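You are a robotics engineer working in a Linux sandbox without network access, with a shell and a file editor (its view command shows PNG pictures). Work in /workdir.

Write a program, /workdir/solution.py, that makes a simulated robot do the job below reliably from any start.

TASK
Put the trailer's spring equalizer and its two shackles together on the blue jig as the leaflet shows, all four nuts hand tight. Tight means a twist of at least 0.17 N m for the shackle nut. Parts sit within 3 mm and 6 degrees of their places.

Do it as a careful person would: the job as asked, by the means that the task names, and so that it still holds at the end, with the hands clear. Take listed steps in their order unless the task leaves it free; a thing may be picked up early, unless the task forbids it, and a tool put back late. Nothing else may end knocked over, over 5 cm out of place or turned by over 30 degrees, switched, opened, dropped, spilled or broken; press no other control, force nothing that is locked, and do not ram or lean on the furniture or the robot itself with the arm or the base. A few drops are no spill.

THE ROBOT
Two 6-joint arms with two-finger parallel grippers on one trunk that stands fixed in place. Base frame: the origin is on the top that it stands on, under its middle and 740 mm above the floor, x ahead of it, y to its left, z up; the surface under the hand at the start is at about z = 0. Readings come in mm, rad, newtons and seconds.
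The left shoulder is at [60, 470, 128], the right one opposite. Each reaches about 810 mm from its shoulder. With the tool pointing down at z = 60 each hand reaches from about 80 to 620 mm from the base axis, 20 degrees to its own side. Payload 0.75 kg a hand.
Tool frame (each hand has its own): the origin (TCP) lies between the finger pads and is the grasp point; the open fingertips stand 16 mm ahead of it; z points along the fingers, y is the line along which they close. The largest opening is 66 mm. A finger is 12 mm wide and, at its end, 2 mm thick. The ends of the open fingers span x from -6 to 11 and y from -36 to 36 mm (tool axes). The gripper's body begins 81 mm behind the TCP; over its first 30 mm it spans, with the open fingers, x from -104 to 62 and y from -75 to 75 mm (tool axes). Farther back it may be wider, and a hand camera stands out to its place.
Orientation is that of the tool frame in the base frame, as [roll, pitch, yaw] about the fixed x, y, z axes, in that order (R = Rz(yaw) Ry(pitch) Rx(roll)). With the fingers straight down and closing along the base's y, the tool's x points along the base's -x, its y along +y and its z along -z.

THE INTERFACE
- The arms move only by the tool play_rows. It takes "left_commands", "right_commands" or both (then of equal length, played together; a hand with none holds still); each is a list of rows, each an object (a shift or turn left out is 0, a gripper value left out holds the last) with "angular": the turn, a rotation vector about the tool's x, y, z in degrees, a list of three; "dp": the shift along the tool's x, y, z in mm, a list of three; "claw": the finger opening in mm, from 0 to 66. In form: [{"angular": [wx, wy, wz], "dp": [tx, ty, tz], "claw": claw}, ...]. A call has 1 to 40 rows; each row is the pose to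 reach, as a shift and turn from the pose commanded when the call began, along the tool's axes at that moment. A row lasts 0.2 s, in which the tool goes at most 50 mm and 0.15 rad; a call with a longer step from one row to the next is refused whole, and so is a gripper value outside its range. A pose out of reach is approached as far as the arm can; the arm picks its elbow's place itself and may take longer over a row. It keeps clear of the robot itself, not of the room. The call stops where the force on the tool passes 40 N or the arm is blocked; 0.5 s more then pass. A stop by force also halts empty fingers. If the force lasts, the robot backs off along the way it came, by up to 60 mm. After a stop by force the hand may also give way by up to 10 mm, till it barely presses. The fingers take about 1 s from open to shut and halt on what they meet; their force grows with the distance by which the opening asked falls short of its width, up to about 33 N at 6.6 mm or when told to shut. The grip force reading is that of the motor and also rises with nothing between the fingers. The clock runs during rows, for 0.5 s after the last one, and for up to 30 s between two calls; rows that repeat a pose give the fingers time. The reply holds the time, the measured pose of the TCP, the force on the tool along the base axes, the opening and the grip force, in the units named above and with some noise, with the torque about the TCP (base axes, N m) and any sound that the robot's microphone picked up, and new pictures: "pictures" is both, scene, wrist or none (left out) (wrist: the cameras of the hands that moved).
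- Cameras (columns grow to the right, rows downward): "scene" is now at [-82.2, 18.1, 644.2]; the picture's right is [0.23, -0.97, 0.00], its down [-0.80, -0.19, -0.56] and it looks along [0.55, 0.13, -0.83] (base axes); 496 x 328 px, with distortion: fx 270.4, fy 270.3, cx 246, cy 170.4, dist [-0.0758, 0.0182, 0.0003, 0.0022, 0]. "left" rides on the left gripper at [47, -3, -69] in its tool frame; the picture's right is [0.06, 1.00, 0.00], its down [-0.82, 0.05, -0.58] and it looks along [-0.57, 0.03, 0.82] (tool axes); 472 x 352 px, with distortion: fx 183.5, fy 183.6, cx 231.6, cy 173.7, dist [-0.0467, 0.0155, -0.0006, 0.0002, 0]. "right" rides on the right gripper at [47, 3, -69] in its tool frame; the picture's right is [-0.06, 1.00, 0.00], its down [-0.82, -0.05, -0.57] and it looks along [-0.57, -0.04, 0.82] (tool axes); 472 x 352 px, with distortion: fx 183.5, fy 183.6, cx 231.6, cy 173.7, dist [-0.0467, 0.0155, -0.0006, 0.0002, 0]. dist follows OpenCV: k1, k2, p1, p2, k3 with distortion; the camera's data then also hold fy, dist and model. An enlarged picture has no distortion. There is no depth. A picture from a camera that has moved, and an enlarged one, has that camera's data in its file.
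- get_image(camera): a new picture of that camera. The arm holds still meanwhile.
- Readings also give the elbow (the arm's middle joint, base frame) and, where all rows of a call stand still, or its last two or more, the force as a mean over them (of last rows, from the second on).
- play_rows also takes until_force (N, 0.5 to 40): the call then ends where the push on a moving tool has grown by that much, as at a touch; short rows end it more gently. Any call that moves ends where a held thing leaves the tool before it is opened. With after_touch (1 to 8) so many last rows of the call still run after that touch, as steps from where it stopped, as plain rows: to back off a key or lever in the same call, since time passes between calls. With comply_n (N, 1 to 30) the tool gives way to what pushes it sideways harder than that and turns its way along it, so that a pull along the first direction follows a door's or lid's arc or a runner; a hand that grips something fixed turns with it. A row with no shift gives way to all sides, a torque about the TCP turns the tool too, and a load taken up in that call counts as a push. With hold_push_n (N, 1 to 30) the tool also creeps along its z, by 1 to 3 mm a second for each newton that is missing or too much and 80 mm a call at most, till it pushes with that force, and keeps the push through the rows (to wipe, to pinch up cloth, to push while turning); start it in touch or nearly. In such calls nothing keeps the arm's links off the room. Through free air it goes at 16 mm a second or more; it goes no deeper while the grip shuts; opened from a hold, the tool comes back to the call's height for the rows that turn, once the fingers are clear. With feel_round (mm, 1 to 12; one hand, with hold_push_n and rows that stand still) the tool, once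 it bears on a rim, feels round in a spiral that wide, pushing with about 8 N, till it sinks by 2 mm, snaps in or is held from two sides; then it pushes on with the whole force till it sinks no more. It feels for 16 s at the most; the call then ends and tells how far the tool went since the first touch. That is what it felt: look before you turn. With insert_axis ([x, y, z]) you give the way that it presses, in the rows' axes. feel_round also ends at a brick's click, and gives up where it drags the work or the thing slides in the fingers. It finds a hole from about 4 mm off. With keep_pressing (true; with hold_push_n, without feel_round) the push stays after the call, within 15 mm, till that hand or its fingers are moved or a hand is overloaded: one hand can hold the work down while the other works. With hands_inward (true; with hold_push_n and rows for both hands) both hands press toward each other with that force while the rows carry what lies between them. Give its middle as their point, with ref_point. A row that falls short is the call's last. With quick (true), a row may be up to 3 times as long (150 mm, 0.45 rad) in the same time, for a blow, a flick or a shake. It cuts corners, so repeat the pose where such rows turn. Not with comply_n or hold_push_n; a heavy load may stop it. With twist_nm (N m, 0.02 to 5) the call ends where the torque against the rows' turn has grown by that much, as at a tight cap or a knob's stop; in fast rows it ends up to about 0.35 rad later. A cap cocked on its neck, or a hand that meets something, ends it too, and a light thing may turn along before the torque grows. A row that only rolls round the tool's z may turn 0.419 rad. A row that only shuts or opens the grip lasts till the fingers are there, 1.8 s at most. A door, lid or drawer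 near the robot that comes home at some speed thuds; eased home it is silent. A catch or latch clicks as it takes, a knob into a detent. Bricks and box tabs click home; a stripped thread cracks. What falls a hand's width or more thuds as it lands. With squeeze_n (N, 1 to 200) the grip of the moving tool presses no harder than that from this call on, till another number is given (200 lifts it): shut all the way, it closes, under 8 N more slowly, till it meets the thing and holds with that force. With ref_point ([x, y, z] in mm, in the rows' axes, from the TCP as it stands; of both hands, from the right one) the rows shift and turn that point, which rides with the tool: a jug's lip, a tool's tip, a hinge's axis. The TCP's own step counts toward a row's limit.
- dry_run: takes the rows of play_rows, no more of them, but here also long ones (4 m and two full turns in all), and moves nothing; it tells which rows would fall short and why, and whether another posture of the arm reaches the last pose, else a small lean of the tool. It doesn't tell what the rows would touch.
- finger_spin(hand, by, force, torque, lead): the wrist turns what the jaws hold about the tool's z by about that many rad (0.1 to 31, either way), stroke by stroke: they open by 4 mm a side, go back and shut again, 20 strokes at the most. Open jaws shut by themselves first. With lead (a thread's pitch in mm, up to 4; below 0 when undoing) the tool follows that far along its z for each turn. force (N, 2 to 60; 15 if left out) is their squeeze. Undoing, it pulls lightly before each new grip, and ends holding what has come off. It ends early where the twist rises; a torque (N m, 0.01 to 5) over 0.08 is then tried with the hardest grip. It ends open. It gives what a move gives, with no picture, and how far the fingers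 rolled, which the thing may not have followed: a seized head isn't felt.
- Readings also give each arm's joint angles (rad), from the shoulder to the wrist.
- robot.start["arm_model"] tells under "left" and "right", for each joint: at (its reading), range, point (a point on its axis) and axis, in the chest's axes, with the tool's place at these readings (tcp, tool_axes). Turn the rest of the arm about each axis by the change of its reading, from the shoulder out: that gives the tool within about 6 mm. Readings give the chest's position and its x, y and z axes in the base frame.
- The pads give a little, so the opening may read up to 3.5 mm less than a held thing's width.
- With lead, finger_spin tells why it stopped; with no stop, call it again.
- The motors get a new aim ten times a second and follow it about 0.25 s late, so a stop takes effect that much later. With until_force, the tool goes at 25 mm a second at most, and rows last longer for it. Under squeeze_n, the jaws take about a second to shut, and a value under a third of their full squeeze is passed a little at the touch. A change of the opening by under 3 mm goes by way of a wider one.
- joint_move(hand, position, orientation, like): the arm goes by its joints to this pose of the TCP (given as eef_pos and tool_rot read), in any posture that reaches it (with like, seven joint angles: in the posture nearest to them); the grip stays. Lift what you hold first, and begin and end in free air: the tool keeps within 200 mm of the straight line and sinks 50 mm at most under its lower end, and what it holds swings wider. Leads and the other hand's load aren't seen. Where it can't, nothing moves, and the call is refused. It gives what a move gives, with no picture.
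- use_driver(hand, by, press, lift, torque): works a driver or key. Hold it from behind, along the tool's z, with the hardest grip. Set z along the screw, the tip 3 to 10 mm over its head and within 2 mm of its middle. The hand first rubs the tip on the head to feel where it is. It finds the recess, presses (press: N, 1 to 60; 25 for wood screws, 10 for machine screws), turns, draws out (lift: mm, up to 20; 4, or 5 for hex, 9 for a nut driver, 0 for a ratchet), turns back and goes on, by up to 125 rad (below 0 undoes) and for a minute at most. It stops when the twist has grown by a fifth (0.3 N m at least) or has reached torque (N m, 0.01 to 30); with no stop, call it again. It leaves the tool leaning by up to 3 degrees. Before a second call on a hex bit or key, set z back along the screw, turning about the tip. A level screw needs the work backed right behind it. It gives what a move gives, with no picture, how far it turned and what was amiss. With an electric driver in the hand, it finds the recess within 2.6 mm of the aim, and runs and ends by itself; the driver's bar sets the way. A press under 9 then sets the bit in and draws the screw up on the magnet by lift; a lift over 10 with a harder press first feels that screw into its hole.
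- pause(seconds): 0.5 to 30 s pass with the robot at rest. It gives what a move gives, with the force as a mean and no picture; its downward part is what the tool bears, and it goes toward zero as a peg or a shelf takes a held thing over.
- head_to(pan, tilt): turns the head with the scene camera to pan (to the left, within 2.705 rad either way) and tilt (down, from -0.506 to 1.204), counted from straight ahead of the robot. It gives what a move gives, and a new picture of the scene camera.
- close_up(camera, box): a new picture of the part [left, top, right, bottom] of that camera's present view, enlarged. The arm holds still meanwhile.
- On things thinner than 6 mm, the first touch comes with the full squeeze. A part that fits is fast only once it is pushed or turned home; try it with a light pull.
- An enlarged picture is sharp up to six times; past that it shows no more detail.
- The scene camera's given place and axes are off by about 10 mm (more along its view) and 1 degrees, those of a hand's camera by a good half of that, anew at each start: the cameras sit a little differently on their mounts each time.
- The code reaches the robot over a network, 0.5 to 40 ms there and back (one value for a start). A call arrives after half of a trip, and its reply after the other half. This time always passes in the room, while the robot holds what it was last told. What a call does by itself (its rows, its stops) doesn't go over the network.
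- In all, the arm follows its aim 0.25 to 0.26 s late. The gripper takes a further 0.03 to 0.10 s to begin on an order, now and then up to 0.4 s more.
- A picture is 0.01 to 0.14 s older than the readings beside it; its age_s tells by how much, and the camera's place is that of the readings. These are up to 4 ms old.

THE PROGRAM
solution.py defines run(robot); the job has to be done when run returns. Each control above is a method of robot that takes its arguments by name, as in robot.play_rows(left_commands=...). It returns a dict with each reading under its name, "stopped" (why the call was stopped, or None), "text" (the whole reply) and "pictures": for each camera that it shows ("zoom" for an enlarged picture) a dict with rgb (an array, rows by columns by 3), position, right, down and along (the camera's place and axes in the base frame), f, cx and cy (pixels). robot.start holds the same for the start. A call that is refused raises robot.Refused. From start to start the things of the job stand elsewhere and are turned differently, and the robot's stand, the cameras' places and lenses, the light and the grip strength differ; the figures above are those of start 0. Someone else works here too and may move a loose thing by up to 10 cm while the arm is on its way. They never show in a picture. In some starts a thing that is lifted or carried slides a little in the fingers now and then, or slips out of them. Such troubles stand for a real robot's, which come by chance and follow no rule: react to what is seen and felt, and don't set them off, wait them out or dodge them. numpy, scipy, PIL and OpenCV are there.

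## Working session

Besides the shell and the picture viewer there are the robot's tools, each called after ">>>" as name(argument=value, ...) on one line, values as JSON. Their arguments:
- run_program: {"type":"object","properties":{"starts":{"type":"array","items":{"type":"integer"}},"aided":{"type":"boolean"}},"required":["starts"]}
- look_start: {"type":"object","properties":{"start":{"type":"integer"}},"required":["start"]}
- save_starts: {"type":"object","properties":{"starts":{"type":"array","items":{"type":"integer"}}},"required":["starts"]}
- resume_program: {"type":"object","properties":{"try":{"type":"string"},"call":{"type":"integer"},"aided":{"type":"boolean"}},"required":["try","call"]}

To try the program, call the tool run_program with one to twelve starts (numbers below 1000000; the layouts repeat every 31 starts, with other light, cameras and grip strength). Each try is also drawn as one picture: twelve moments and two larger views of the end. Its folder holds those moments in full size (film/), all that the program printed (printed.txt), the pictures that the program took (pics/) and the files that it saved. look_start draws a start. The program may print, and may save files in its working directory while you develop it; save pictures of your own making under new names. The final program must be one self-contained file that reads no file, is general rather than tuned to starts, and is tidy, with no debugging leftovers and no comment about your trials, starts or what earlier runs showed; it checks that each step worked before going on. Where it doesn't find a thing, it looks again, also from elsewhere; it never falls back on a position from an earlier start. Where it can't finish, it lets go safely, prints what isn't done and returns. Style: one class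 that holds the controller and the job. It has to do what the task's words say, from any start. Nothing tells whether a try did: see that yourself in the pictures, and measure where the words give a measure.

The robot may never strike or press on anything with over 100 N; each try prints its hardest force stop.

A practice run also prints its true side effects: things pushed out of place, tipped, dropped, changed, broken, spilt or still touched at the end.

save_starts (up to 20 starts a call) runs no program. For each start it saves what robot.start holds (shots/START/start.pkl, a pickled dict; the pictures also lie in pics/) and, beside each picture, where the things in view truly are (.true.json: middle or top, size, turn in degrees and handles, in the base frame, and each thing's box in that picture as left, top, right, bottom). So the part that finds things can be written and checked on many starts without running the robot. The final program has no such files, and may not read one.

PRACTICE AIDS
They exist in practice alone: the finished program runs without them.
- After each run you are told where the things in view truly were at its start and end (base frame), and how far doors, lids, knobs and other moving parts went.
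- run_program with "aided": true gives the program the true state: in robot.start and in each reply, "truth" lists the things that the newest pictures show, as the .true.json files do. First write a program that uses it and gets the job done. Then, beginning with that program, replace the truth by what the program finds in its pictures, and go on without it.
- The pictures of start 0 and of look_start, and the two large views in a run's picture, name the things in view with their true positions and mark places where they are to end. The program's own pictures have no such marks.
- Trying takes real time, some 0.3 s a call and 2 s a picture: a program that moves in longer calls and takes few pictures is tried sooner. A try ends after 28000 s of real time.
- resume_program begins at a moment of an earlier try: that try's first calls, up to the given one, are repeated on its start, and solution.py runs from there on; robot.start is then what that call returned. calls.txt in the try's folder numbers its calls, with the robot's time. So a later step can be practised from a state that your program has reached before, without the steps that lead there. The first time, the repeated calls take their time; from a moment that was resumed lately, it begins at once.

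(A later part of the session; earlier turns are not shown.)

```bash
cd /workdir && cat src/i_handle.py
```

```text
    # ------------------------------------------------------------ choosing grips

    def effort(self, arm, part, tools, lift, opening):
        """How awkward it is to come down from lift (mm) to each of some tool frames; endless if impossible."""
        low, high = motors_for(arm, tools), motors_for(arm, pose(None, Z * lift) @ tools)
        possible = within_limits(low) & within_limits(high) & (tools[:, 2, 2] < -0.55)
        costs = np.full(len(tools), np.inf)
        if possible.any():
            balls = hand_balls(round(opening))
            room = clearance(self.obstacles(part), tools[possible], balls) + 4 * (arm.held is part)
            margin = clearance([(ROBOT_MARGIN, inv(arm.shoulder))], tool_at(low[possible]), balls)
            costs[possible] = np.where(room > 2, 12 / np.maximum(room, 2) + np.clip(2 - margin / 2, 0, 12), np.inf)
        for failed in arm.letdowns:
            unlike = 3 - np.sum(tools[:, :3, :3] * failed[:3, :3], axis=(1, 2))
            costs += 2.5 * np.exp(-4 * unlike) * (norm(tools[:, :3, 3] - failed[:3, 3], axis=1) < 30)
        roll, stretch = abs(low[:, 5]), np.interp(easy_bend(part) - high[:, 2], [-0.2, 0.02, 0.6], [0, 0.9, 19])
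        return (costs + stretch + 3 * np.maximum(0, 0.5 - low[:, 4])
                + 0.15 * roll + 3 * np.maximum(0, roll - 2.4) + 40 * tools[:, 2, 1] ** 2)

    def landing(self, arm, part, seat, grip_frame, width):
        """The easiest frame in which a part that is held like this comes to a seat, and the effort."""
        drop, spins = part.kind.drop * seat.final, part.kind is NUT and seat.final
        most_lean = 3.5 if seat.final and part.kind.shape.high[2] > 10 else 8
        for lean in np.arange(0, most_lean, 1.5) if spins or arm.held is part else [0]:
            goals = leaning(arm, seat.frame, lean) @ part.kind.symmetries
            costs = self.effort(arm, part, pose(None, Z * drop) @ goals @ grip_frame, seat.entry - drop + 12, width + 10)
            if np.isfinite(costs).any():
                break
        wound_up = 3 * motors_for(arm, goals @ grip_frame)[:, 5] * spins
        return goals[np.argmin(costs + wound_up)], costs.min() + lean

    def takings(self, part, frame, ways=None):
        """For each hand and grip that can take the part from a frame: the easiest of the part's likenesses."""
        starts, options = frame @ part.kind.symmetries, []
        for arm, grip in product(self.arms, part.kind.grips if ways is None else ways):
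            for opening, risk in ((grip.opening, 0), (grip.width + 8, 3)):
                costs = self.effort(arm, part, starts @ grip.frame, 45, opening)
                if np.isfinite(costs).any():
                    options.append(Record(part=part, arm=arm, grip=grip, opening=opening,
                                          start=starts[costs.argmin()], cost=costs.min() + grip.cost + risk))
                    break
        return sorted(options, key=lambda option: option.cost)

    def plan(self, takings, seat):
        """The easiest way to bring a part to a seat with one of these takings; its seat is None if there is none."""
        best = Record(cost=np.inf, seat=None)
        for taking in takings:
            if taking.cost < best.cost and (taking.grip.final or not seat.final):
                cost = taking.cost + self.landing(taking.arm, taking.part, seat, taking.grip.frame, taking.grip.width)[1]
                if cost < best.cost:
                    best = Record(**{**vars(taking), "cost": cost, "seat": seat})
        return best

    def free_spots(self, part, seat):
        """Frames in which a part can stand level and free, those on its way to the seat and near both arms first."""
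        sort = part.kind
        yaws = np.arange(0, 360 if sort is EQUALIZER else 180 if len(sort.feet) > 1 else 1, 30)
        frames = np.array([pose(turn(Z * yaw * DEG), (x, y, 0)) for yaw in yaws
                           for x in range(-330, 100, 20) for y in range(-400, 401, 25)])
        soles = (sort.feet[:, None] + 20 * np.c_[circle(8), np.zeros(8)]).reshape(-1, 3)
        levels = level(np.einsum("nij,kj->nki", frames[:, :3, :3], soles) + frames[:, None, :3, 3])
        frames[:, 2, 3] = levels[:, 0] - sort.shape.low[2]
        frames = frames[(np.ptp(levels, axis=1) == 0) & (levels[:, 0] <= BOARD_TOP)]
        room, spots = clearance(self.obstacles(part)[1:], frames, sort.balls), frames[:, :3, 3]
        reach = np.max([norm(spots - arm.base[:3, 3], axis=1) for arm in self.arms], axis=0)
        detour = norm(spots - part.frame[:3, 3], axis=1) + norm(spots - seat.frame[:3, 3], axis=1)
        cramped = np.maximum(0, 190 - norm(spots - self.base[:3, 3], axis=1))
        ranks = np.where(room > 14, 0.3 * detour + np.maximum(reach, 540) - 6 * room + cramped, np.inf)
        while np.isfinite(ranks).any():
            frame = frames[ranks.argmin()]
            yield frame
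            ranks[(norm(spots - frame[:3, 3], axis=1) < 55) & (frames[:, :3, 0] @ frame[:3, 0] > 0.99)] = np.inf

    def plan_stopover(self, takings, seat):
        """The easiest way to stand a part upright where a hand can take it on to the seat."""
        part, best = takings[0].part, Record(cost=np.inf, seat=None)
        helps_anyway = abs(part.frame[2, 2]) < 0.99 or takings[0].arm.held is part
        for count, frame in enumerate(self.free_spots(part, seat)):
            plan = self.plan(takings, Record(frame=frame, entry=10, final=False))
            if plan.cost < best.cost:
                plan.cost += min(self.plan(self.takings(part, frame), seat).cost, 40 if helps_anyway else np.inf)
                best = min(best, plan, key=lambda option: option.cost)
            if best.cost < count + 2:
                break
        return best

    def choose(self, seats, takings):
        """The next move, given the takings of each part: straight to the hardest of the seats, else to a stopover."""
        takings = sorted(filter(None, takings), key=lambda options: options[0].cost)
        direct = [min([self.plan(options, seat) for options in takings or [[]]], key=lambda plan: plan.cost) for seat in seats]
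        easy = [plan for plan in direct if plan.cost < 9]
        if easy:
            return max(easy, key=lambda plan: plan.cost)
        best = min(direct, key=lambda plan: plan.cost)
        for options in takings:
            stopover = self.plan_stopover(options, best.seat or seats[0])
            if stopover.cost < best.cost:
                return stopover
        return best

    # ------------------------------------------------------------ taking

    def screens(self, part):
        """The parts that may hide some of this one."""
        return [(other.kind.shape, other.frame, 0.5) for other in self.parts
                if other is not part and norm(other.frame[:3, 3] - part.frame[:3, 3]) < 170]

    def measure(self, view, part, spread, leeway, reach=2.0, guesses=(np.eye(4),)):
        """Fit a part that is not in a hand to a view, near where it is believed to be (spread in the jig's axes)."""
        anchor = pose(None, part.frame[:3, 3])
        local = seen_from(Record(**{**vars(view), "screens": view.screens + self.screens(part)}), anchor)
        found = search([local], [(part.kind.shape, pose(part.frame))], guesses, spread, leeway, reach)
        found.frame = anchor @ found.frame @ pose(part.frame)
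        return found

    def measure_held(self, arm):
        """See how the part sits in the fingers, where it may have slid, swung or rolled. False if that doesn't show."""
        part = arm.held
        if abs(arm.width - part.width) > 4:
            raise RuntimeError(f"the {part.kind.name} slipped out of the fingers")
        part.frame = tool_of(arm) @ arm.in_hand
        view = self.look(arm, apply(part.frame, box_corners(part.kind.shape)), 8)
        view.screens += self.screens(part)
        pinch = pose(None, PINCH)
        views, members = [seen_from(view, view.tool @ pinch)], [(part.kind.shape, inv(pinch) @ arm.in_hand)]
        found = search(views, members, [pose(turn(Y * swing)) for swing in (0, -0.15, 0.15, -0.3, 0.3)],
                       (3, 0.5, 3, 0.04, 0.12, 0.03), 6, 2, enough=0.65)
        if found.score < 0.52:
            rolls = np.linspace(-1, 1, 11) if part.kind is LINK else [0]
            guesses = [pose(turn(Y * swing) @ turn(arm.in_hand[:3, 2] * roll), Z * slid)
                       for swing in np.linspace(-0.8, 0.8, 9) for roll in rolls for slid in (0, 6)]
            other = search(views, members, guesses, (3, 0.5, 3, 0.1, 0.12, 0.1), 6, 3, enough=0.7)
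            found = other if other.score > 0.57 and other.count > 60 else found
        if found.score > 0.45:
            arm.in_hand = pinch @ found.frame @ inv(pinch) @ arm.in_hand
        part.frame = view.tool @ arm.in_hand
        return found.score > 0.45

    def clear_above(self, arm, tool, width):
        """The posture for a tool frame, raised till the hand has room there."""
        heights = tool[2, 3] + np.arange(0, 120, 10)
        postures = np.array([raised(arm, tool, height) for height in heights])
        room = clearance(self.obstacles(arm.held), tool_of(arm, postures), self.moving_balls(arm, width))
        return postures[np.argmax(np.minimum(room, 14))]

    def locate(self, arm, part):
        """See with a hand's camera just where a part is; at a step of the ground, also how high and how it leans."""
        form = part.kind.shape
        view = self.look(arm, apply(part.frame, box_corners(form)), 12)
        found = self.measure(view, part, (8, 8, 4, 0.02, 0.02, 0.1), 12, 3)
        if slope(form, part.frame).any() or found.score < 0.55:
            guesses = [pose(turn(Z * yaw), Z * z) for yaw in (0, -0.3, 0.3) for z in (0, -9, 9)]
            loose = self.measure(view, part, (8, 8, 4, 0.15, 0.15, 0.2), 12, 3, guesses)
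            up = loose.frame[:3, 2] * np.sign(loose.frame[2, 2])
            if angle_between(up, Z) * form.radius < 3:
                loose.frame = pose(align(up, Z) @ loose.frame[:3, :3], loose.frame[:3, 3])
            found = loose if loose.score > found.score + 0.03 else found
        if found.score < 0.45 or found.count < 30:
            self.empty_places.append(part.frame[:3, 3])
            raise RuntimeError(f"the {part.kind.name} is not where it was")
        part.frame = found.frame

    def take_hold(self, plan):
        arm, part, way = plan.arm, plan.part, plan.grip
        part.frame = plan.start
        tool = arm.sought = part.frame @ way.frame
        above = top_of(part) - apply(tool, PINCH)[2] + 12
        aside = tool @ pose(None, -15 * X)
        back = (apply(tool, PINCH)[2] + above + 20 - apply(aside, PINCH)[2]) / tool[2, 2]
        self.travel(arm, self.clear_above(arm, aside @ pose(None, back * Z), WIDE_OPEN), WIDE_OPEN)
        self.locate(arm, part)
        tool = part.frame @ way.frame
        self.glide(arm, [raised(arm, tool, tool[2, 3] + above + extra) for extra in (18, 0)], 130, plan.opening)
        snug = plan.opening - way.width < 15
        self.settle(arm, shifted(tool, Z * (above - 6)), [PINCH], 5, 0.8 if snug else 3.0)
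        self.straight(arm, shifted(tool, Z * 3.5))
        self.settle(arm, tool, [PINCH], 2, 1.0, 0 if snug else 3)
        self.lower(arm, tool_of(arm)[2, 3] - tool[2, 3], 3)
        self.grip(arm, 0)
        if abs(arm.width - way.width + 1) > 3:
            raise RuntimeError(f"the fingers missed the {part.kind.name}")
        arm.held, arm.in_hand, part.width = part, inv(way.frame), arm.width
        arm.taken_at, arm.mishaps = tool, 0
        arm.sag[1] += part.kind.droop

    def tip_up(self, arm):
        """Roll the held link up over the edge on which it lies, as far as there is room. True if it then stands."""
        link, frames = arm.held, [arm.held.frame]
        step = turn(turn_vector(align(link.frame[:3, 2], Z)) / 16)
        for _ in range(16):
            foot, _ = sunk(LINK.shape, frames[-1])
            frame = pose(step, foot) @ shifted(frames[-1], -foot)
            frame = shifted(frame, Z * sunk(LINK.shape, frame)[1])
            tool = frame @ inv(arm.in_hand)
            if not within_limits(motors_for(arm, tool)) or clearance(self.obstacles(link), tool, hand_balls(26)) < 2:
                break
            frames.append(frame)
        self.glide(arm, motors_for(arm, np.array(frames) @ inv(arm.in_hand)), 250, free=False)
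        heads = level(apply(frames[-1], ball_grid((-42, -24, 24, 42), (-9, 9), [0], 0)[:, :3]))
        return self.measure_held(arm) and link.frame[2, 2] > np.cos(12 * DEG) and np.ptp(heads) == 0

    def fetch(self, plan):
        """Take a part and bring it to the plan's seat. A lying link is stood up first: lifted flat, it would roll."""
        arm, part = plan.arm, plan.part
        self.take_hold(plan)
        awkward = part.kind is LINK and part.frame[2, 2] < 0.5
        if awkward and self.tip_up(arm):
            return self.release(arm, pose(align(part.frame[:3, 2], Z) @ part.frame[:3, :3], part.frame[:3, 3]))
        self.glide(arm, [raised(arm, tool_of(arm), tool_of(arm)[2, 3] + 40)], 70)
        if not self.measure_held(arm) and awkward:
            return self.lay_back(arm)
        return self.deliver(arm, plan.seat)

    def plan_tow(self, part):
        """A towing grip, with motions just over the ground after which the part can be gripped properly."""
        best = Record(cost=np.inf, moves=None)
        takings, obstacles = self.takings(part, part.frame, part.kind.towing), self.obstacles(part)[1:]
        pivot = pose(None, apply(part.frame, part.kind.shape.middle))
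        lift, yaws = (8, [0]) if part.kind is EQUALIZER else (30, (0, -1.2, 1.2, -2.4, 2.4))
        for length, yaw, direction in product((45, 90, 135), yaws, circle(16)) if takings else ():
            step, toil = np.r_[length * direction, 0, 0, 0, yaw], length / 60 + abs(yaw) / 2
            moves = np.array([nudged(shifted(pivot, Z * lift), share * step) for share in np.linspace(0, 1, 10)]) @ inv(pivot)
            down = shifted(moves[-1], Z * sunk(part.kind.shape, moves[-1] @ part.frame)[1])
            room = clearance(obstacles, np.r_[moves[2:], [down]] @ part.frame, part.kind.balls).min()
            if room < 0 or takings[0].cost + toil + 5 > best.cost:
                continue
            toil += 2 * min([after.cost for after in self.takings(part, down @ part.frame)], default=np.inf)
            toil += 10 / (room + 2) + 2 * slope(part.kind.shape, down @ part.frame).any()
            for taking in takings:
                tools = moves @ taking.start @ taking.grip.frame
                if taking.cost + toil < best.cost and np.isfinite(self.effort(taking.arm, part, tools, 10, taking.opening)).all():
                    best = Record(**{**vars(taking), "cost": taking.cost + toil, "moves": np.r_[moves, [down]]})
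        return best

    def tow(self, plan):
        """Draw a part out of a corner where the hand has no room for a proper grip."""
        self.take_hold(plan)
        self.glide(plan.arm, motors_for(plan.arm, plan.moves @ tool_of(plan.arm)), 60, free=False)
        self.release(plan.arm, plan.moves[-1] @ plan.part.frame)
        self.surveyed = False

    # ------------------------------------------------------------ putting

    def approach(self, arm, goal, tolerance, hover=6.0):
        """Bring the held part over a frame, so that the shoulder alone can lower it there."""
        tool, feet = goal @ inv(arm.in_hand), apply(arm.in_hand, arm.held.kind.feet)
        target = motors_for(arm, tool)
        if not within_limits(target, RESERVE) or norm(gap(tool_of(arm), tool)[3:]) > 12 * DEG:
            raise RuntimeError(f"the {arm.held.kind.name} has shifted in the fingers")
        lift = np.eye(6)[1] / point_rates(arm, target, feet)[:, 2, 1].mean()
        height = self.heights_over(arm, goal).min()
        if height > 15:
            self.glide(arm, [target + lift * (hover + 14), target + lift * (hover + 1)], 70)
        else:
            self.glide(arm, [arm.angles + lift * max(0, hover + 4 - height), target + lift * hover], 40)
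        return self.settle(arm, tool, feet, hover, tolerance)

    @staticmethod
    def heights_over(arm, goal):
        """How far each foot of the held part is over its place in a frame."""
        feet = arm.held.kind.feet
        return (apply(tool_of(arm) @ arm.in_hand, feet) - apply(goal, feet))[:, 2]

    def slip_over(self, arm, rim, tolerance, offsets):
        """Lower the held part past a rim that it meets in this frame; while it lands on top, try the next offset."""
        weight = 500 * arm.held.kind.droop
        for offset in offsets:
            self.approach(arm, shifted(rim, np.r_[offset, 0]), tolerance)
            self.lower(arm, self.heights_over(arm, rim).mean() + 7, 5 + weight, enough=3)
            self.measure_held(arm)
            if self.heights_over(arm, rim).max() < -2.5:
                return True
        return False

    def release(self, arm, frame):
        """Let go of the held part, which is then in this frame, and lift the fingers over everything near."""
        part = arm.held
        arm.sag[1] -= part.kind.droop / 2
        self.grip(arm, arm.width + (9 if part.kind is EQUALIZER else 12))
        arm.sag[1] -= part.kind.droop / 2
        arm.held, part.frame = None, frame
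        top = max(top_of(other) for other in self.parts if norm(other.frame[:3, 3] - frame[:3, 3]) < 170)
        self.straight(arm, shifted(tool_of(arm), Z * max(top + 18 - apply(tool_of(arm), PINCH)[2], 10)), free=False)

    def sight_seat(self, arm, goal, entry):
        """Carry the held part over its seat and see where that is: the motion by which the goal is to be corrected."""
        part = arm.held
        tool = shifted(goal, Z * (entry + 28)) @ inv(arm.in_hand)
        self.travel(arm, self.clear_above(arm, shifted(tool, -25 * unit(tool[:3, 0] * [1, 1, 0])), arm.width))
        self.measure_held(arm)
        feet = apply(goal, part.kind.feet)
        view = self.look(arm, np.r_[feet, feet + Z * entry], 40)
        view.screens += [(p.kind.shape, p.frame, 1.0) for p in self.parts if p.seat or p is part]
        found = search([view], [(JIG, np.eye(4))], [np.eye(4)], (3, 3, 3, 0.005, 0.005, 0.005), 4, 2)
        correction = found.frame if found.score > 0.45 else np.eye(4)
        for link in [p for p in self.parts if p.kind is LINK and p.seat and abs(p.frame[1, 3] - goal[1, 3]) < 10]:
            view = self.look(arm, feet + Z * entry, 22)
            found = self.measure(view, link, (2, 2, 0.7, 0.004, 0.004, 0.03), 3, 1.5)
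            if found.score > 0.4:
                link.frame = found.frame
            elif found.count > 60 and arm.mishaps:
                link.seat = None
                raise RuntimeError("a link is not in its rings")
            correction = link.frame @ inv(link.seat.frame)
        return correction

    def put_down(self, arm, stopover):
        goal, _ = self.landing(arm, arm.held, stopover, inv(arm.in_hand), arm.width)
        self.travel(arm, self.clear_above(arm, shifted(goal, Z * 30) @ inv(arm.in_hand), arm.width))
        self.measure_held(arm)
        self.approach(arm, goal, 3.0, 4.0)
        self.lower(arm, self.heights_over(arm, goal).mean() + 3, 3, 2)
        self.release(arm, goal)

    def lay_back(self, arm):
        """Lay the held part down where it was taken, just as it hangs in the fingers."""
        frame = arm.taken_at @ arm.in_hand
        rise = Z * max(0, sunk(arm.held.kind.shape, frame)[1])
        arm.letdowns.append(arm.taken_at)
        self.travel(arm, self.clear_above(arm, shifted(arm.taken_at, rise + 30 * Z), arm.width))
        self.straight(arm, shifted(arm.taken_at, rise), 40, free=False)
        self.release(arm, shifted(frame, rise))
        self.surveyed = False

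    def put_on(self, arm, seat):
        part = arm.held
        aimed, _ = self.landing(arm, part, seat, inv(arm.in_hand), arm.width)
        arm.sought = aimed @ inv(arm.in_hand)
        correction = self.sight_seat(arm, aimed, seat.entry)
        goal, seat.seen = correction @ aimed, correction @ seat.frame
        offsets = np.r_[np.zeros((2, 2)), 1.5 * circle(4), 2.5 * circle(4, np.pi / 4)]
        if not self.slip_over(arm, shifted(goal, Z * seat.entry), 2.0 if part.kind is EQUALIZER else 0.8, offsets):
            raise RuntimeError(f"the {part.kind.name} does not go on")
        self.bring_home(arm, seat, goal)

    def ease_down(self, arm, goal):
        """Lower the held part to a frame, jiggling it where it catches. True if it gets there."""
        for _ in range(2):
            self.lower(arm, self.heights_over(arm, goal).mean(), 3, enough=3)
            if self.heights_over(arm, goal).mean() < 3:
                return True
            self.jiggle(arm)
        return self.heights_over(arm, goal).mean() < 4

    def onto_bushings(self, arm, goal):
        """Work the equalizer over the bushings. False if it had better slide onto them by itself, from just above."""
        rim = shifted(goal, Z * 44)
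        for lift_again in (True, True, False):
            if self.heights_over(arm, rim).min() < 2 and self.ease_down(arm, shifted(rim, -8 * Z)):
                return True
            if lift_again and arm.angles[2] > easy_bend(arm.held) - 0.1 and self.slip_over(arm, rim, 0.7, [(0, 0)]):
                return True
        if self.heights_over(arm, rim).min() < 2:
            self.approach(arm, rim, 2.0, 10)
        return False

    def bring_home(self, arm, seat, goal):
        """Take a part that has gone on down to its seat, let go of it and look at it."""
        part = arm.held
        if part.kind is NUT:
            self.tighten(arm, seat.seen)
        elif part.kind is not EQUALIZER or self.onto_bushings(arm, goal):
            self.straight(arm, shifted(goal, Z * part.kind.drop) @ inv(arm.in_hand), 40, free=False)
        if part.kind is STRAP:  # it may catch where the bolts' threads end
            self.ease_down(arm, goal)
        self.release(arm, part.frame if part.kind is NUT else seat.seen)
        tool = tool_of(arm)
        self.glide(arm, [raised(arm, shifted(tool, -20 * unit(tool[:3, 0] * [1, 1, 0])), 0)], claw=WIDE_OPEN)
        self.check_seat(arm, part, seat)

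    def check_seat(self, arm, part, seat):
        """Count a part as done if it is seen to sit on its seat. False if it is nowhere over that seat."""
        corners = apply(seat.seen, box_corners(part.kind.shape))
        view = self.look(arm, np.r_[corners, corners + Z * seat.entry / 3])
        guesses = [pose(None, Z * (seat.seen[2, 3] + rise - part.frame[2, 3])) for rise in np.arange(0, seat.entry + 1, 5)]
        found = self.measure(view, part, (2, 2, 2, 0.03, 0.03, 0.05), 3, guesses=guesses)
        if found.score < 0.45:
            return False
        part.frame = found.frame
        aside, rise, angle = misfit(part, seat.seen)
        rise = (rise + misfit(part, seat.frame)[1]) / 2
        if aside < 3.5 and abs(rise) < 2.8 and angle < 4 * DEG and (part.tight or part.kind is not NUT):
            part.seat = seat
        return True
```

```bash
cd /workdir && cat src/h_see.py src/j_nuts.py src/k_job.py src/z_run.py
```

```text
    # ------------------------------------------------------------ looking

    def enlarge(self, camera, directions):
        """An enlarged picture that takes in these directions (camera axes) as far as the camera sees them."""
        lens = self.lenses[camera]
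        size = np.array(np.shape(lens["rgb"])[1::-1])
        flat = directions[:, :2] / np.maximum(directions[:, 2:], 1e-3)
        pixels = np.clip(lens["f"] * flat + [lens["cx"], lens["cy"]], 0, size)
        half = size * np.clip((np.ptp(pixels, axis=0) / size).max(), 1 / 6, 1) / 2
        middle = np.clip((pixels.min(0) + pixels.max(0)) / 2, half, size - half)
        box = np.round(np.r_[middle - half, middle + half]).astype(int).tolist()
        return self.robot.close_up(camera=camera, box=box)["pictures"]["zoom"]

    def panorama(self, camera, f):
        """A wide and sharp view, put together from enlarged pictures."""
        tile = np.ptp(TABLE_SIGHT, axis=0) / (4, 3)
        boxes = [TABLE_SIGHT[0] + tile * np.add(corner, [[-0.04], [1.04]]) for corner in product(range(4), range(3))]
        return make_view(stitch([self.enlarge(camera, np.c_[box, [1, 1]]) for box in [TABLE_SIGHT] + boxes], f))

    def look(self, arm, points, margin=8.0):
        """A hand camera's view of points, set in the jig's frame."""
        points = (np.reshape(points, (-1, 1, 3)) + margin * np.r_[np.eye(3), -np.eye(3)]).reshape(-1, 3)
        view = make_view(self.enlarge(arm.name, apply(inv(tool_of(arm) @ arm.mount), points)))
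        arm.angles = angles_for(inv(arm.shoulder) @ view.frame @ inv(arm.given_mount))
        view.tool = tool_of(arm)
        view.frame, view.screens = view.tool @ arm.mount, [(fingers(round(arm.width)), view.tool, 1.0)]
        return view

    def find_jig(self):
        """Find the jig with the head camera; from then on, everything is reckoned in the jig's frame."""
        for pan, tilt in HEAD_POSES:
            self.take_readings(self.robot.head_to(pan=pan, tilt=tilt))
            wide = make_view(self.enlarge("scene", np.c_[TABLE_SIGHT, [1, 1]]))
            for place, yaw in blue_plates(wide):
                corners = apply(pose(turn(Z * yaw), place), box_corners(JIG) * 1.3)
                views = [make_view(self.enlarge("scene", apply(inv(wide.frame), corners))), wide]
                found = search(views, [(JIG, np.eye(4)), (BOARD, np.eye(4))],
                               [pose(turn(Z * (yaw + twist)), place) for twist in (0, -0.05, 0.05)],
                               (15, 15, 15, 0.03, 0.03, 0.05), 25, 10)
                if found.score > 0.4:
                    self.head = inv(found.frame)
                    self.base = inv(pose(turn(Z * heading(found.frame[:, 0])), found.frame[:3, 3] * [1, 1, 0]))
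                    for arm in self.arms:
                        arm.given_base = self.base @ arm.shoulder
                        set_model(arm, arm.model)
                    self.jig_found = True
                    return
        raise RuntimeError("the jig is not in sight")

    def sight_fingers(self, arm):
        view = self.look(arm, apply(tool_of(arm), [(4, -36, 12), (4, 36, 12)]), 14)
        view.frame, view.screens = arm.mount, []
        guesses = [pose(turn(Z * twist), arm.mount[:3, 2] * depth) for depth in (0, -5, 5, -10, 10, -15, 15)
                   for twist in (-0.015, 0.015)]
        found = search([view], [(fingers(round(arm.width)), np.eye(4))], guesses, (8, 8, 8, 0.02, 0.02, 0.03), 16, 2)
        if found.score > 0.5:
            add_sighting(arm, view, found, None)
        return found.score > 0.5

    def calibrate(self, arm):
        """Learn where an arm's tool and camera truly are, from sights of its fingers and of the jig."""
        seen, seen_fingers = 0, False
        for twist, lean, aside, height in CALIBRATION_LOOKS:
            self.travel(arm, raised(arm, vantage(arm, np.zeros(3), height, twist, lean, aside), 140), 50)
            view = self.look(arm, box_corners(JIG), 15)
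            seen_fingers = seen_fingers or self.sight_fingers(arm)
            view.frame = view.tool @ arm.mount
            rough = seen < 3
            guesses = [pose(turn(Z * a), Z * z) for z in (0, -10, 10) for a in (0, -0.05, 0.05, -0.1, 0.1)]
            found = search([view], [(JIG, np.eye(4))], guesses, (15, 15, 15, 0.08, 0.08, 0.08),
                           35 if rough else 15, 9 if rough else 5, enough=0.62)
            if found.score > 0.5:
                add_sighting(arm, view, found, motors_for(arm, view.tool))
                seen += 1
            if seen >= 6 and seen_fingers:
                arm.calibrated = True
                return
        raise RuntimeError(f"the {arm.name} hand's camera does not find the jig")

    def table_views(self):
        """Ever more views of the table: from the head, then from the hands."""
        for arm in self.arms:
            self.park(arm)
        for pan, tilt in HEAD_POSES:
            self.take_readings(self.robot.head_to(pan=pan, tilt=tilt))
            view = self.panorama("scene", 1000)
            view.frame, view.screens = self.head @ view.frame, [(p.kind.shape, p.frame, 0.5) for p in self.parts]
            found = search([view], [(JIG, np.eye(4)), (BOARD, np.eye(4))], [np.eye(4)], (8, 8, 8, 0.02, 0.02, 0.02), 20, 6)
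            if found.score > 0.4:
                view.frame = inv(found.frame) @ view.frame
            if not pan:
                self.leaflet = find_leaflet(view)
            view.screens = []
            yield view
        for arm, y, x in product(self.arms, (70, 290), (90, -90, -270)):
            if arm.calibrated:
                spot = np.array([x, np.sign(arm.base[1, 3]) * y, 0])
                self.travel(arm, self.clear_above(arm, vantage(arm, spot * [0.85, 1, 1], 290), WIDE_OPEN), WIDE_OPEN)
                yield self.look(arm, spot, 135)

    def missing(self, sort):
        return sum(seat.kind is sort for seat in self.seats) - sum(part.kind is sort for part in self.parts)

    def survey(self):
        """Find the loose parts anew, in as many views as it takes."""
        self.parts = [part for part in self.parts if part.seat or self.seat_under(part)]
        for view in self.table_views():
            fixed = view.screens + [(JIG_TOP, np.eye(4), 0.5), (LEAFLET, self.leaflet, 0), (ROBOT, self.base, 0)]
            known = None
            while known != len(self.parts):
                known, view.screens = len(self.parts), fixed + [(p.kind.shape, p.frame, 0.5) for p in self.parts]
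                found = find_parts(view, [sort for sort in KINDS if self.missing(sort)], (TABLE, self.base))
                for part in found:
                    part.merit -= 0.15 * sum(norm(part.frame[:3, 3] - place) < 15 for place in self.empty_places)
                for part in sorted(found, key=lambda option: -option.merit):
                    if part.merit > 0.8 and self.missing(part.kind) and not any(coincide(part, p) for p in self.parts):
                        self.parts.append(Record(kind=part.kind, frame=part.frame, seat=None, tight=False))
            if len(self.parts) == len(self.seats):
                break
        self.surveyed = True

    # ------------------------------------------------------------ tightening

    def roll(self, arm, angle, **options):
        """Turn the wrist alone, clockwise as seen from above."""
        rows = int(abs(angle) / ROW_TURN) + 1
        return self.play(arm, np.linspace(arm.aim, arm.aim + angle * np.eye(6)[5], rows + 1)[1:], quick=True, **options)

    @staticmethod
    def wound_back(arm, nut):
        """The posture, as upright as reach allows, that has the fingers at a nut's flats and a whole stroke ahead."""
        flats = [pose(turn(Z * (heading(nut.frame[:, 0]) + k * np.pi / 3)) @ turn(Y * np.pi), nut.frame[:3, 3])
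                 for k in range(6)]
        for lean in np.arange(0, 8, 0.5):
            postures = motors_for(arm, np.array([leaning(arm, flat, lean) for flat in flats]) @ pose(None, -NUT_IN_HAND))
            if within_limits(postures).any():
                return min(postures[within_limits(postures)], key=lambda posture: posture[5])
        raise RuntimeError("a bolt is out of reach")

    def regrip(self, arm, nut):
        """Take a nut on its bolt by its flats, clear of the washer, with the wrist wound back."""
        for speed in (700, 40, 40, 40, 40):
            self.glide(arm, [self.wound_back(arm, nut)], speed)
            miss = apply(inv(tool_of(arm)), nut.frame[:3, 3]) - NUT_IN_HAND
            if (abs(miss) < [1.8, 3, 2.5]).all():
                break
        self.grip(arm, 0)
        if abs(arm.width - nut.width) > 1.3:
            raise RuntimeError("the fingers did not get the flats of a nut")
        arm.held, arm.in_hand = nut, pose(turn(Y * np.pi), NUT_IN_HAND + miss * [1, 0, 1])

    def twist(self, arm, idle):
        """Turn on in small steps. True once the nut holds the tightening twist, beyond what the idle wrist shows."""
        self.play(arm, [arm.angles - arm.sag])
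        twists = [0.0]
        while arm.angles[5] < HIGHEST[5] and (len(twists) < 8 or np.mean(twists[-4:]) > 0.05):
            self.roll(arm, 0.05)
            if abs(arm.width - arm.held.width) > 2:
                raise RuntimeError("the fingers slipped on a nut")
            twists.append(arm.torque - idle)
            if np.mean(twists[-2:]) > TIGHT_TWIST:
                return True
        return False

    def tighten(self, arm, goal):
        """Run the held nut down its bolt in strokes of the wrist and twist it tight."""
        nut, idle = arm.held, [0.05]
        for _ in range(16):
            if nut.frame[2, 3] - goal[2, 3] > 7.5:
                self.lower(arm, 1.5, 3, enough=1.4)
            resists = self.roll(arm, HIGHEST[5] - 0.1 - arm.angles[5], twist_nm=0.15)
            if abs(arm.width - arm.held.width) > 2:
                raise RuntimeError("the fingers slipped on a nut")
            if not resists:
                idle.append(arm.torque)
            holds = resists and self.twist(arm, np.median(idle))
            self.measure_held(arm)
            if holds and nut.frame[2, 3] - goal[2, 3] < 2.5:
                nut.tight = True
                return
            if holds:
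                self.roll(arm, LOWEST[5] - arm.angles[5])
                continue
            nut.frame[:3, 3] = *(nut.frame[:2, 3] + goal[:2, 3]) / 2, max(nut.frame[2, 3], goal[2, 3])
            arm.held = None
            self.grip(arm, nut.width + 12)
            self.regrip(arm, nut)
        raise RuntimeError("a nut does not run down its bolt")

    # ------------------------------------------------------------ the job

    def free_seats(self, sort=None):
        return [seat for seat in self.seats if (sort is None or seat.kind is sort)
                and not any(part.seat is seat for part in self.parts)]

    def seat_under(self, part, margin=1.0):
        """The free seat onto which a part has come at least some of the way."""
        for seat in self.free_seats(part.kind):
            aside, rise, angle = misfit(part, seat.frame)
            if aside < 7 and -8 < rise < seat.entry + margin and angle < 25 * DEG:
                return seat
        return None

    def deliver(self, arm, seat=None):
        """Bring the held part to its seat or, if this grip won't do for that, to a place where it can be taken anew."""
        part = arm.held
        square = abs(arm.in_hand[2, 2]) > np.cos(5 * DEG) and (abs(arm.in_hand[:3, 3] - NUT_IN_HAND) < [3.5, 3, 6]).all()
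        final = (square or part.kind is not NUT) and arm.mishaps < 2 and part.kind is self.free_seats()[0].kind
        takings = [Record(part=part, arm=arm, cost=0.0, grip=Record(frame=inv(arm.in_hand), width=arm.width, final=final))]
        if seat is None or np.isinf(self.plan(takings, seat).cost):
            seat = self.choose(self.free_seats(part.kind), [takings]).seat
        if seat is None or arm.mishaps > 3:
            self.lay_back(arm)
        elif seat.final:
            self.put_on(arm, seat)
        else:
            self.put_down(arm, seat)

    def rework(self, part, seat):
        """Take another look at a part that is on its seat but not known to be right, and put it on again if need be."""
        arm = min(self.arms, key=lambda option: norm(option.base[:3, 3] - seat.frame[:3, 3]))
        self.travel(arm, self.clear_above(arm, vantage(arm, part.frame[:3, 3], 140, lean=15), WIDE_OPEN), WIDE_OPEN)
        if not self.check_seat(arm, part, seat):
            self.parts = [other for other in self.parts if other is not part]
            raise RuntimeError(f"the {part.kind.name} is not on its seat")
        if part.seat:
            return None
        threaded = misfit(part, seat.seen)[1] < seat.entry - 4
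        if threaded and part.kind is NUT:
            tool = tool_of(arm, self.wound_back(arm, part))
            self.travel(arm, self.clear_above(arm, shifted(tool, Z * 20), 45), 45)
            self.straight(arm, shifted(tool, Z * 3))
            self.regrip(arm, part)
            return self.bring_home(arm, seat, seat.seen)
        plan = self.plan(self.takings(part, part.frame), seat)
        if plan.seat is None:
            raise RuntimeError(f"the {part.kind.name} that does not sit right cannot be gripped")
        if not threaded:
            return self.fetch(plan)
        self.take_hold(plan)
        goal = max(seat.seen @ part.kind.symmetries, key=lambda frame: np.sum(frame[:3, :3] * part.frame[:3, :3]))
        return self.bring_home(plan.arm, seat, goal)

    def prepare(self):
        """Find the jig and the loose parts and calibrate the arms, as far as that is due."""
        if not self.jig_found:
            self.withdraw()
            self.find_jig()
            self.survey()
        for arm in self.arms[::-1]:
            if not arm.calibrated:
                self.calibrate(arm)
                self.base = pose(self.base, np.mean([(a.base @ inv(a.shoulder))[:3, 3] for a in self.arms], axis=0))
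                self.surveyed &= len(self.parts) == len(self.seats)
        if not self.surveyed:
            self.survey()

    def advance(self):
        """Bring one part of the leaflet's next step nearer to its seat."""
        sort = self.free_seats()[0].kind
        for arm in self.arms:
            if arm.held:
                return self.deliver(arm)
        for part in self.parts:
            if part.kind is sort and not part.seat and self.seat_under(part):
                return self.rework(part, self.seat_under(part))
        self.prepare()
        for nut in [part for part in self.parts if part.kind is NUT is not sort and behind_jig(part)]:
            takings = self.takings(nut, nut.frame)
            plan = takings and self.plan_stopover(takings, self.free_seats(NUT)[0])
            if plan and plan.seat:
                return self.fetch(plan)
        loose = [part for part in self.parts if part.kind is sort and not part.seat]
        if not loose:
            raise RuntimeError(f"one {sort.name} is not to be found")
        takings = [self.takings(part, part.frame) for part in loose]
        plan = self.choose(self.free_seats(sort), takings)
        hardship = min(options[0].cost for options in takings if options) if plan.seat else np.inf
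        if hardship > 7:
            towing = min(map(self.plan_tow, loose), key=lambda option: option.cost)
            if towing.cost < hardship + 2:
                return self.tow(towing)
        if plan.seat is None:
            raise RuntimeError(f"no {sort.name} can be gripped")
        return self.fetch(plan)

    def recover(self):
        """After a setback: let go of what is lost, unknown or on its bolt, and lift the hand clear."""
        self.take_readings(self.robot.pause(seconds=1))
        self.surveyed = False
        for arm in self.arms:
            part = arm.held
            if part:
                part.frame = tool_of(arm) @ arm.in_hand
                lost = abs(arm.width - part.width) > 4
                seat = self.seat_under(part, 40 if lost else -4)
                arm.mishaps += 1
                if lost or seat:
                    self.release(arm, pose(part.frame, seat.seen[:3, 3]) if seat else part.frame)
            elif arm.shut:
                self.grip(arm, arm.width + 10)
            if not arm.parked:
                arm.letdowns.append(arm.sought)
                clear = self.clear_above(arm, shifted(tool_of(arm), Z * 15), arm.width)
                self.straight(arm, tool_of(arm, clear), free=False)
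            self.get_in_step(arm)
        self.upset = False

    def stand_back(self):
        for arm in self.arms:
            if arm.held:
                self.lay_back(arm)
        for arm in self.arms:
            self.park(arm)

    def attempt(self, step):
        """Take a step, after recovering from the last setback. True if it went through."""
        try:
            if self.upset:
                self.recover()
            step()
        except (RuntimeError, self.robot.Refused) as setback:
            print(f"Setback: {setback}.")
            self.upset = True
        return not self.upset

    def work(self):
        fewest, fruitless = len(self.seats), 0
        while self.free_seats() and fruitless < 12:
            self.attempt(self.advance)
            fruitless = 0 if len(self.free_seats()) < fewest else fruitless + 1
            fewest = min(fewest, len(self.free_seats()))
        if not any(self.attempt(self.stand_back) for _ in range(4)):
            print("Not done: the hands could not be drawn back.")
        if self.free_seats():
            print("Not done: still to be put on are", ", ".join(seat.kind.name for seat in self.free_seats()) + ".")
        else:
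            print("Done: the equalizer and both shackles are together, and all four nuts are tight.")


def run(robot):
    Assembler(robot).work()
```

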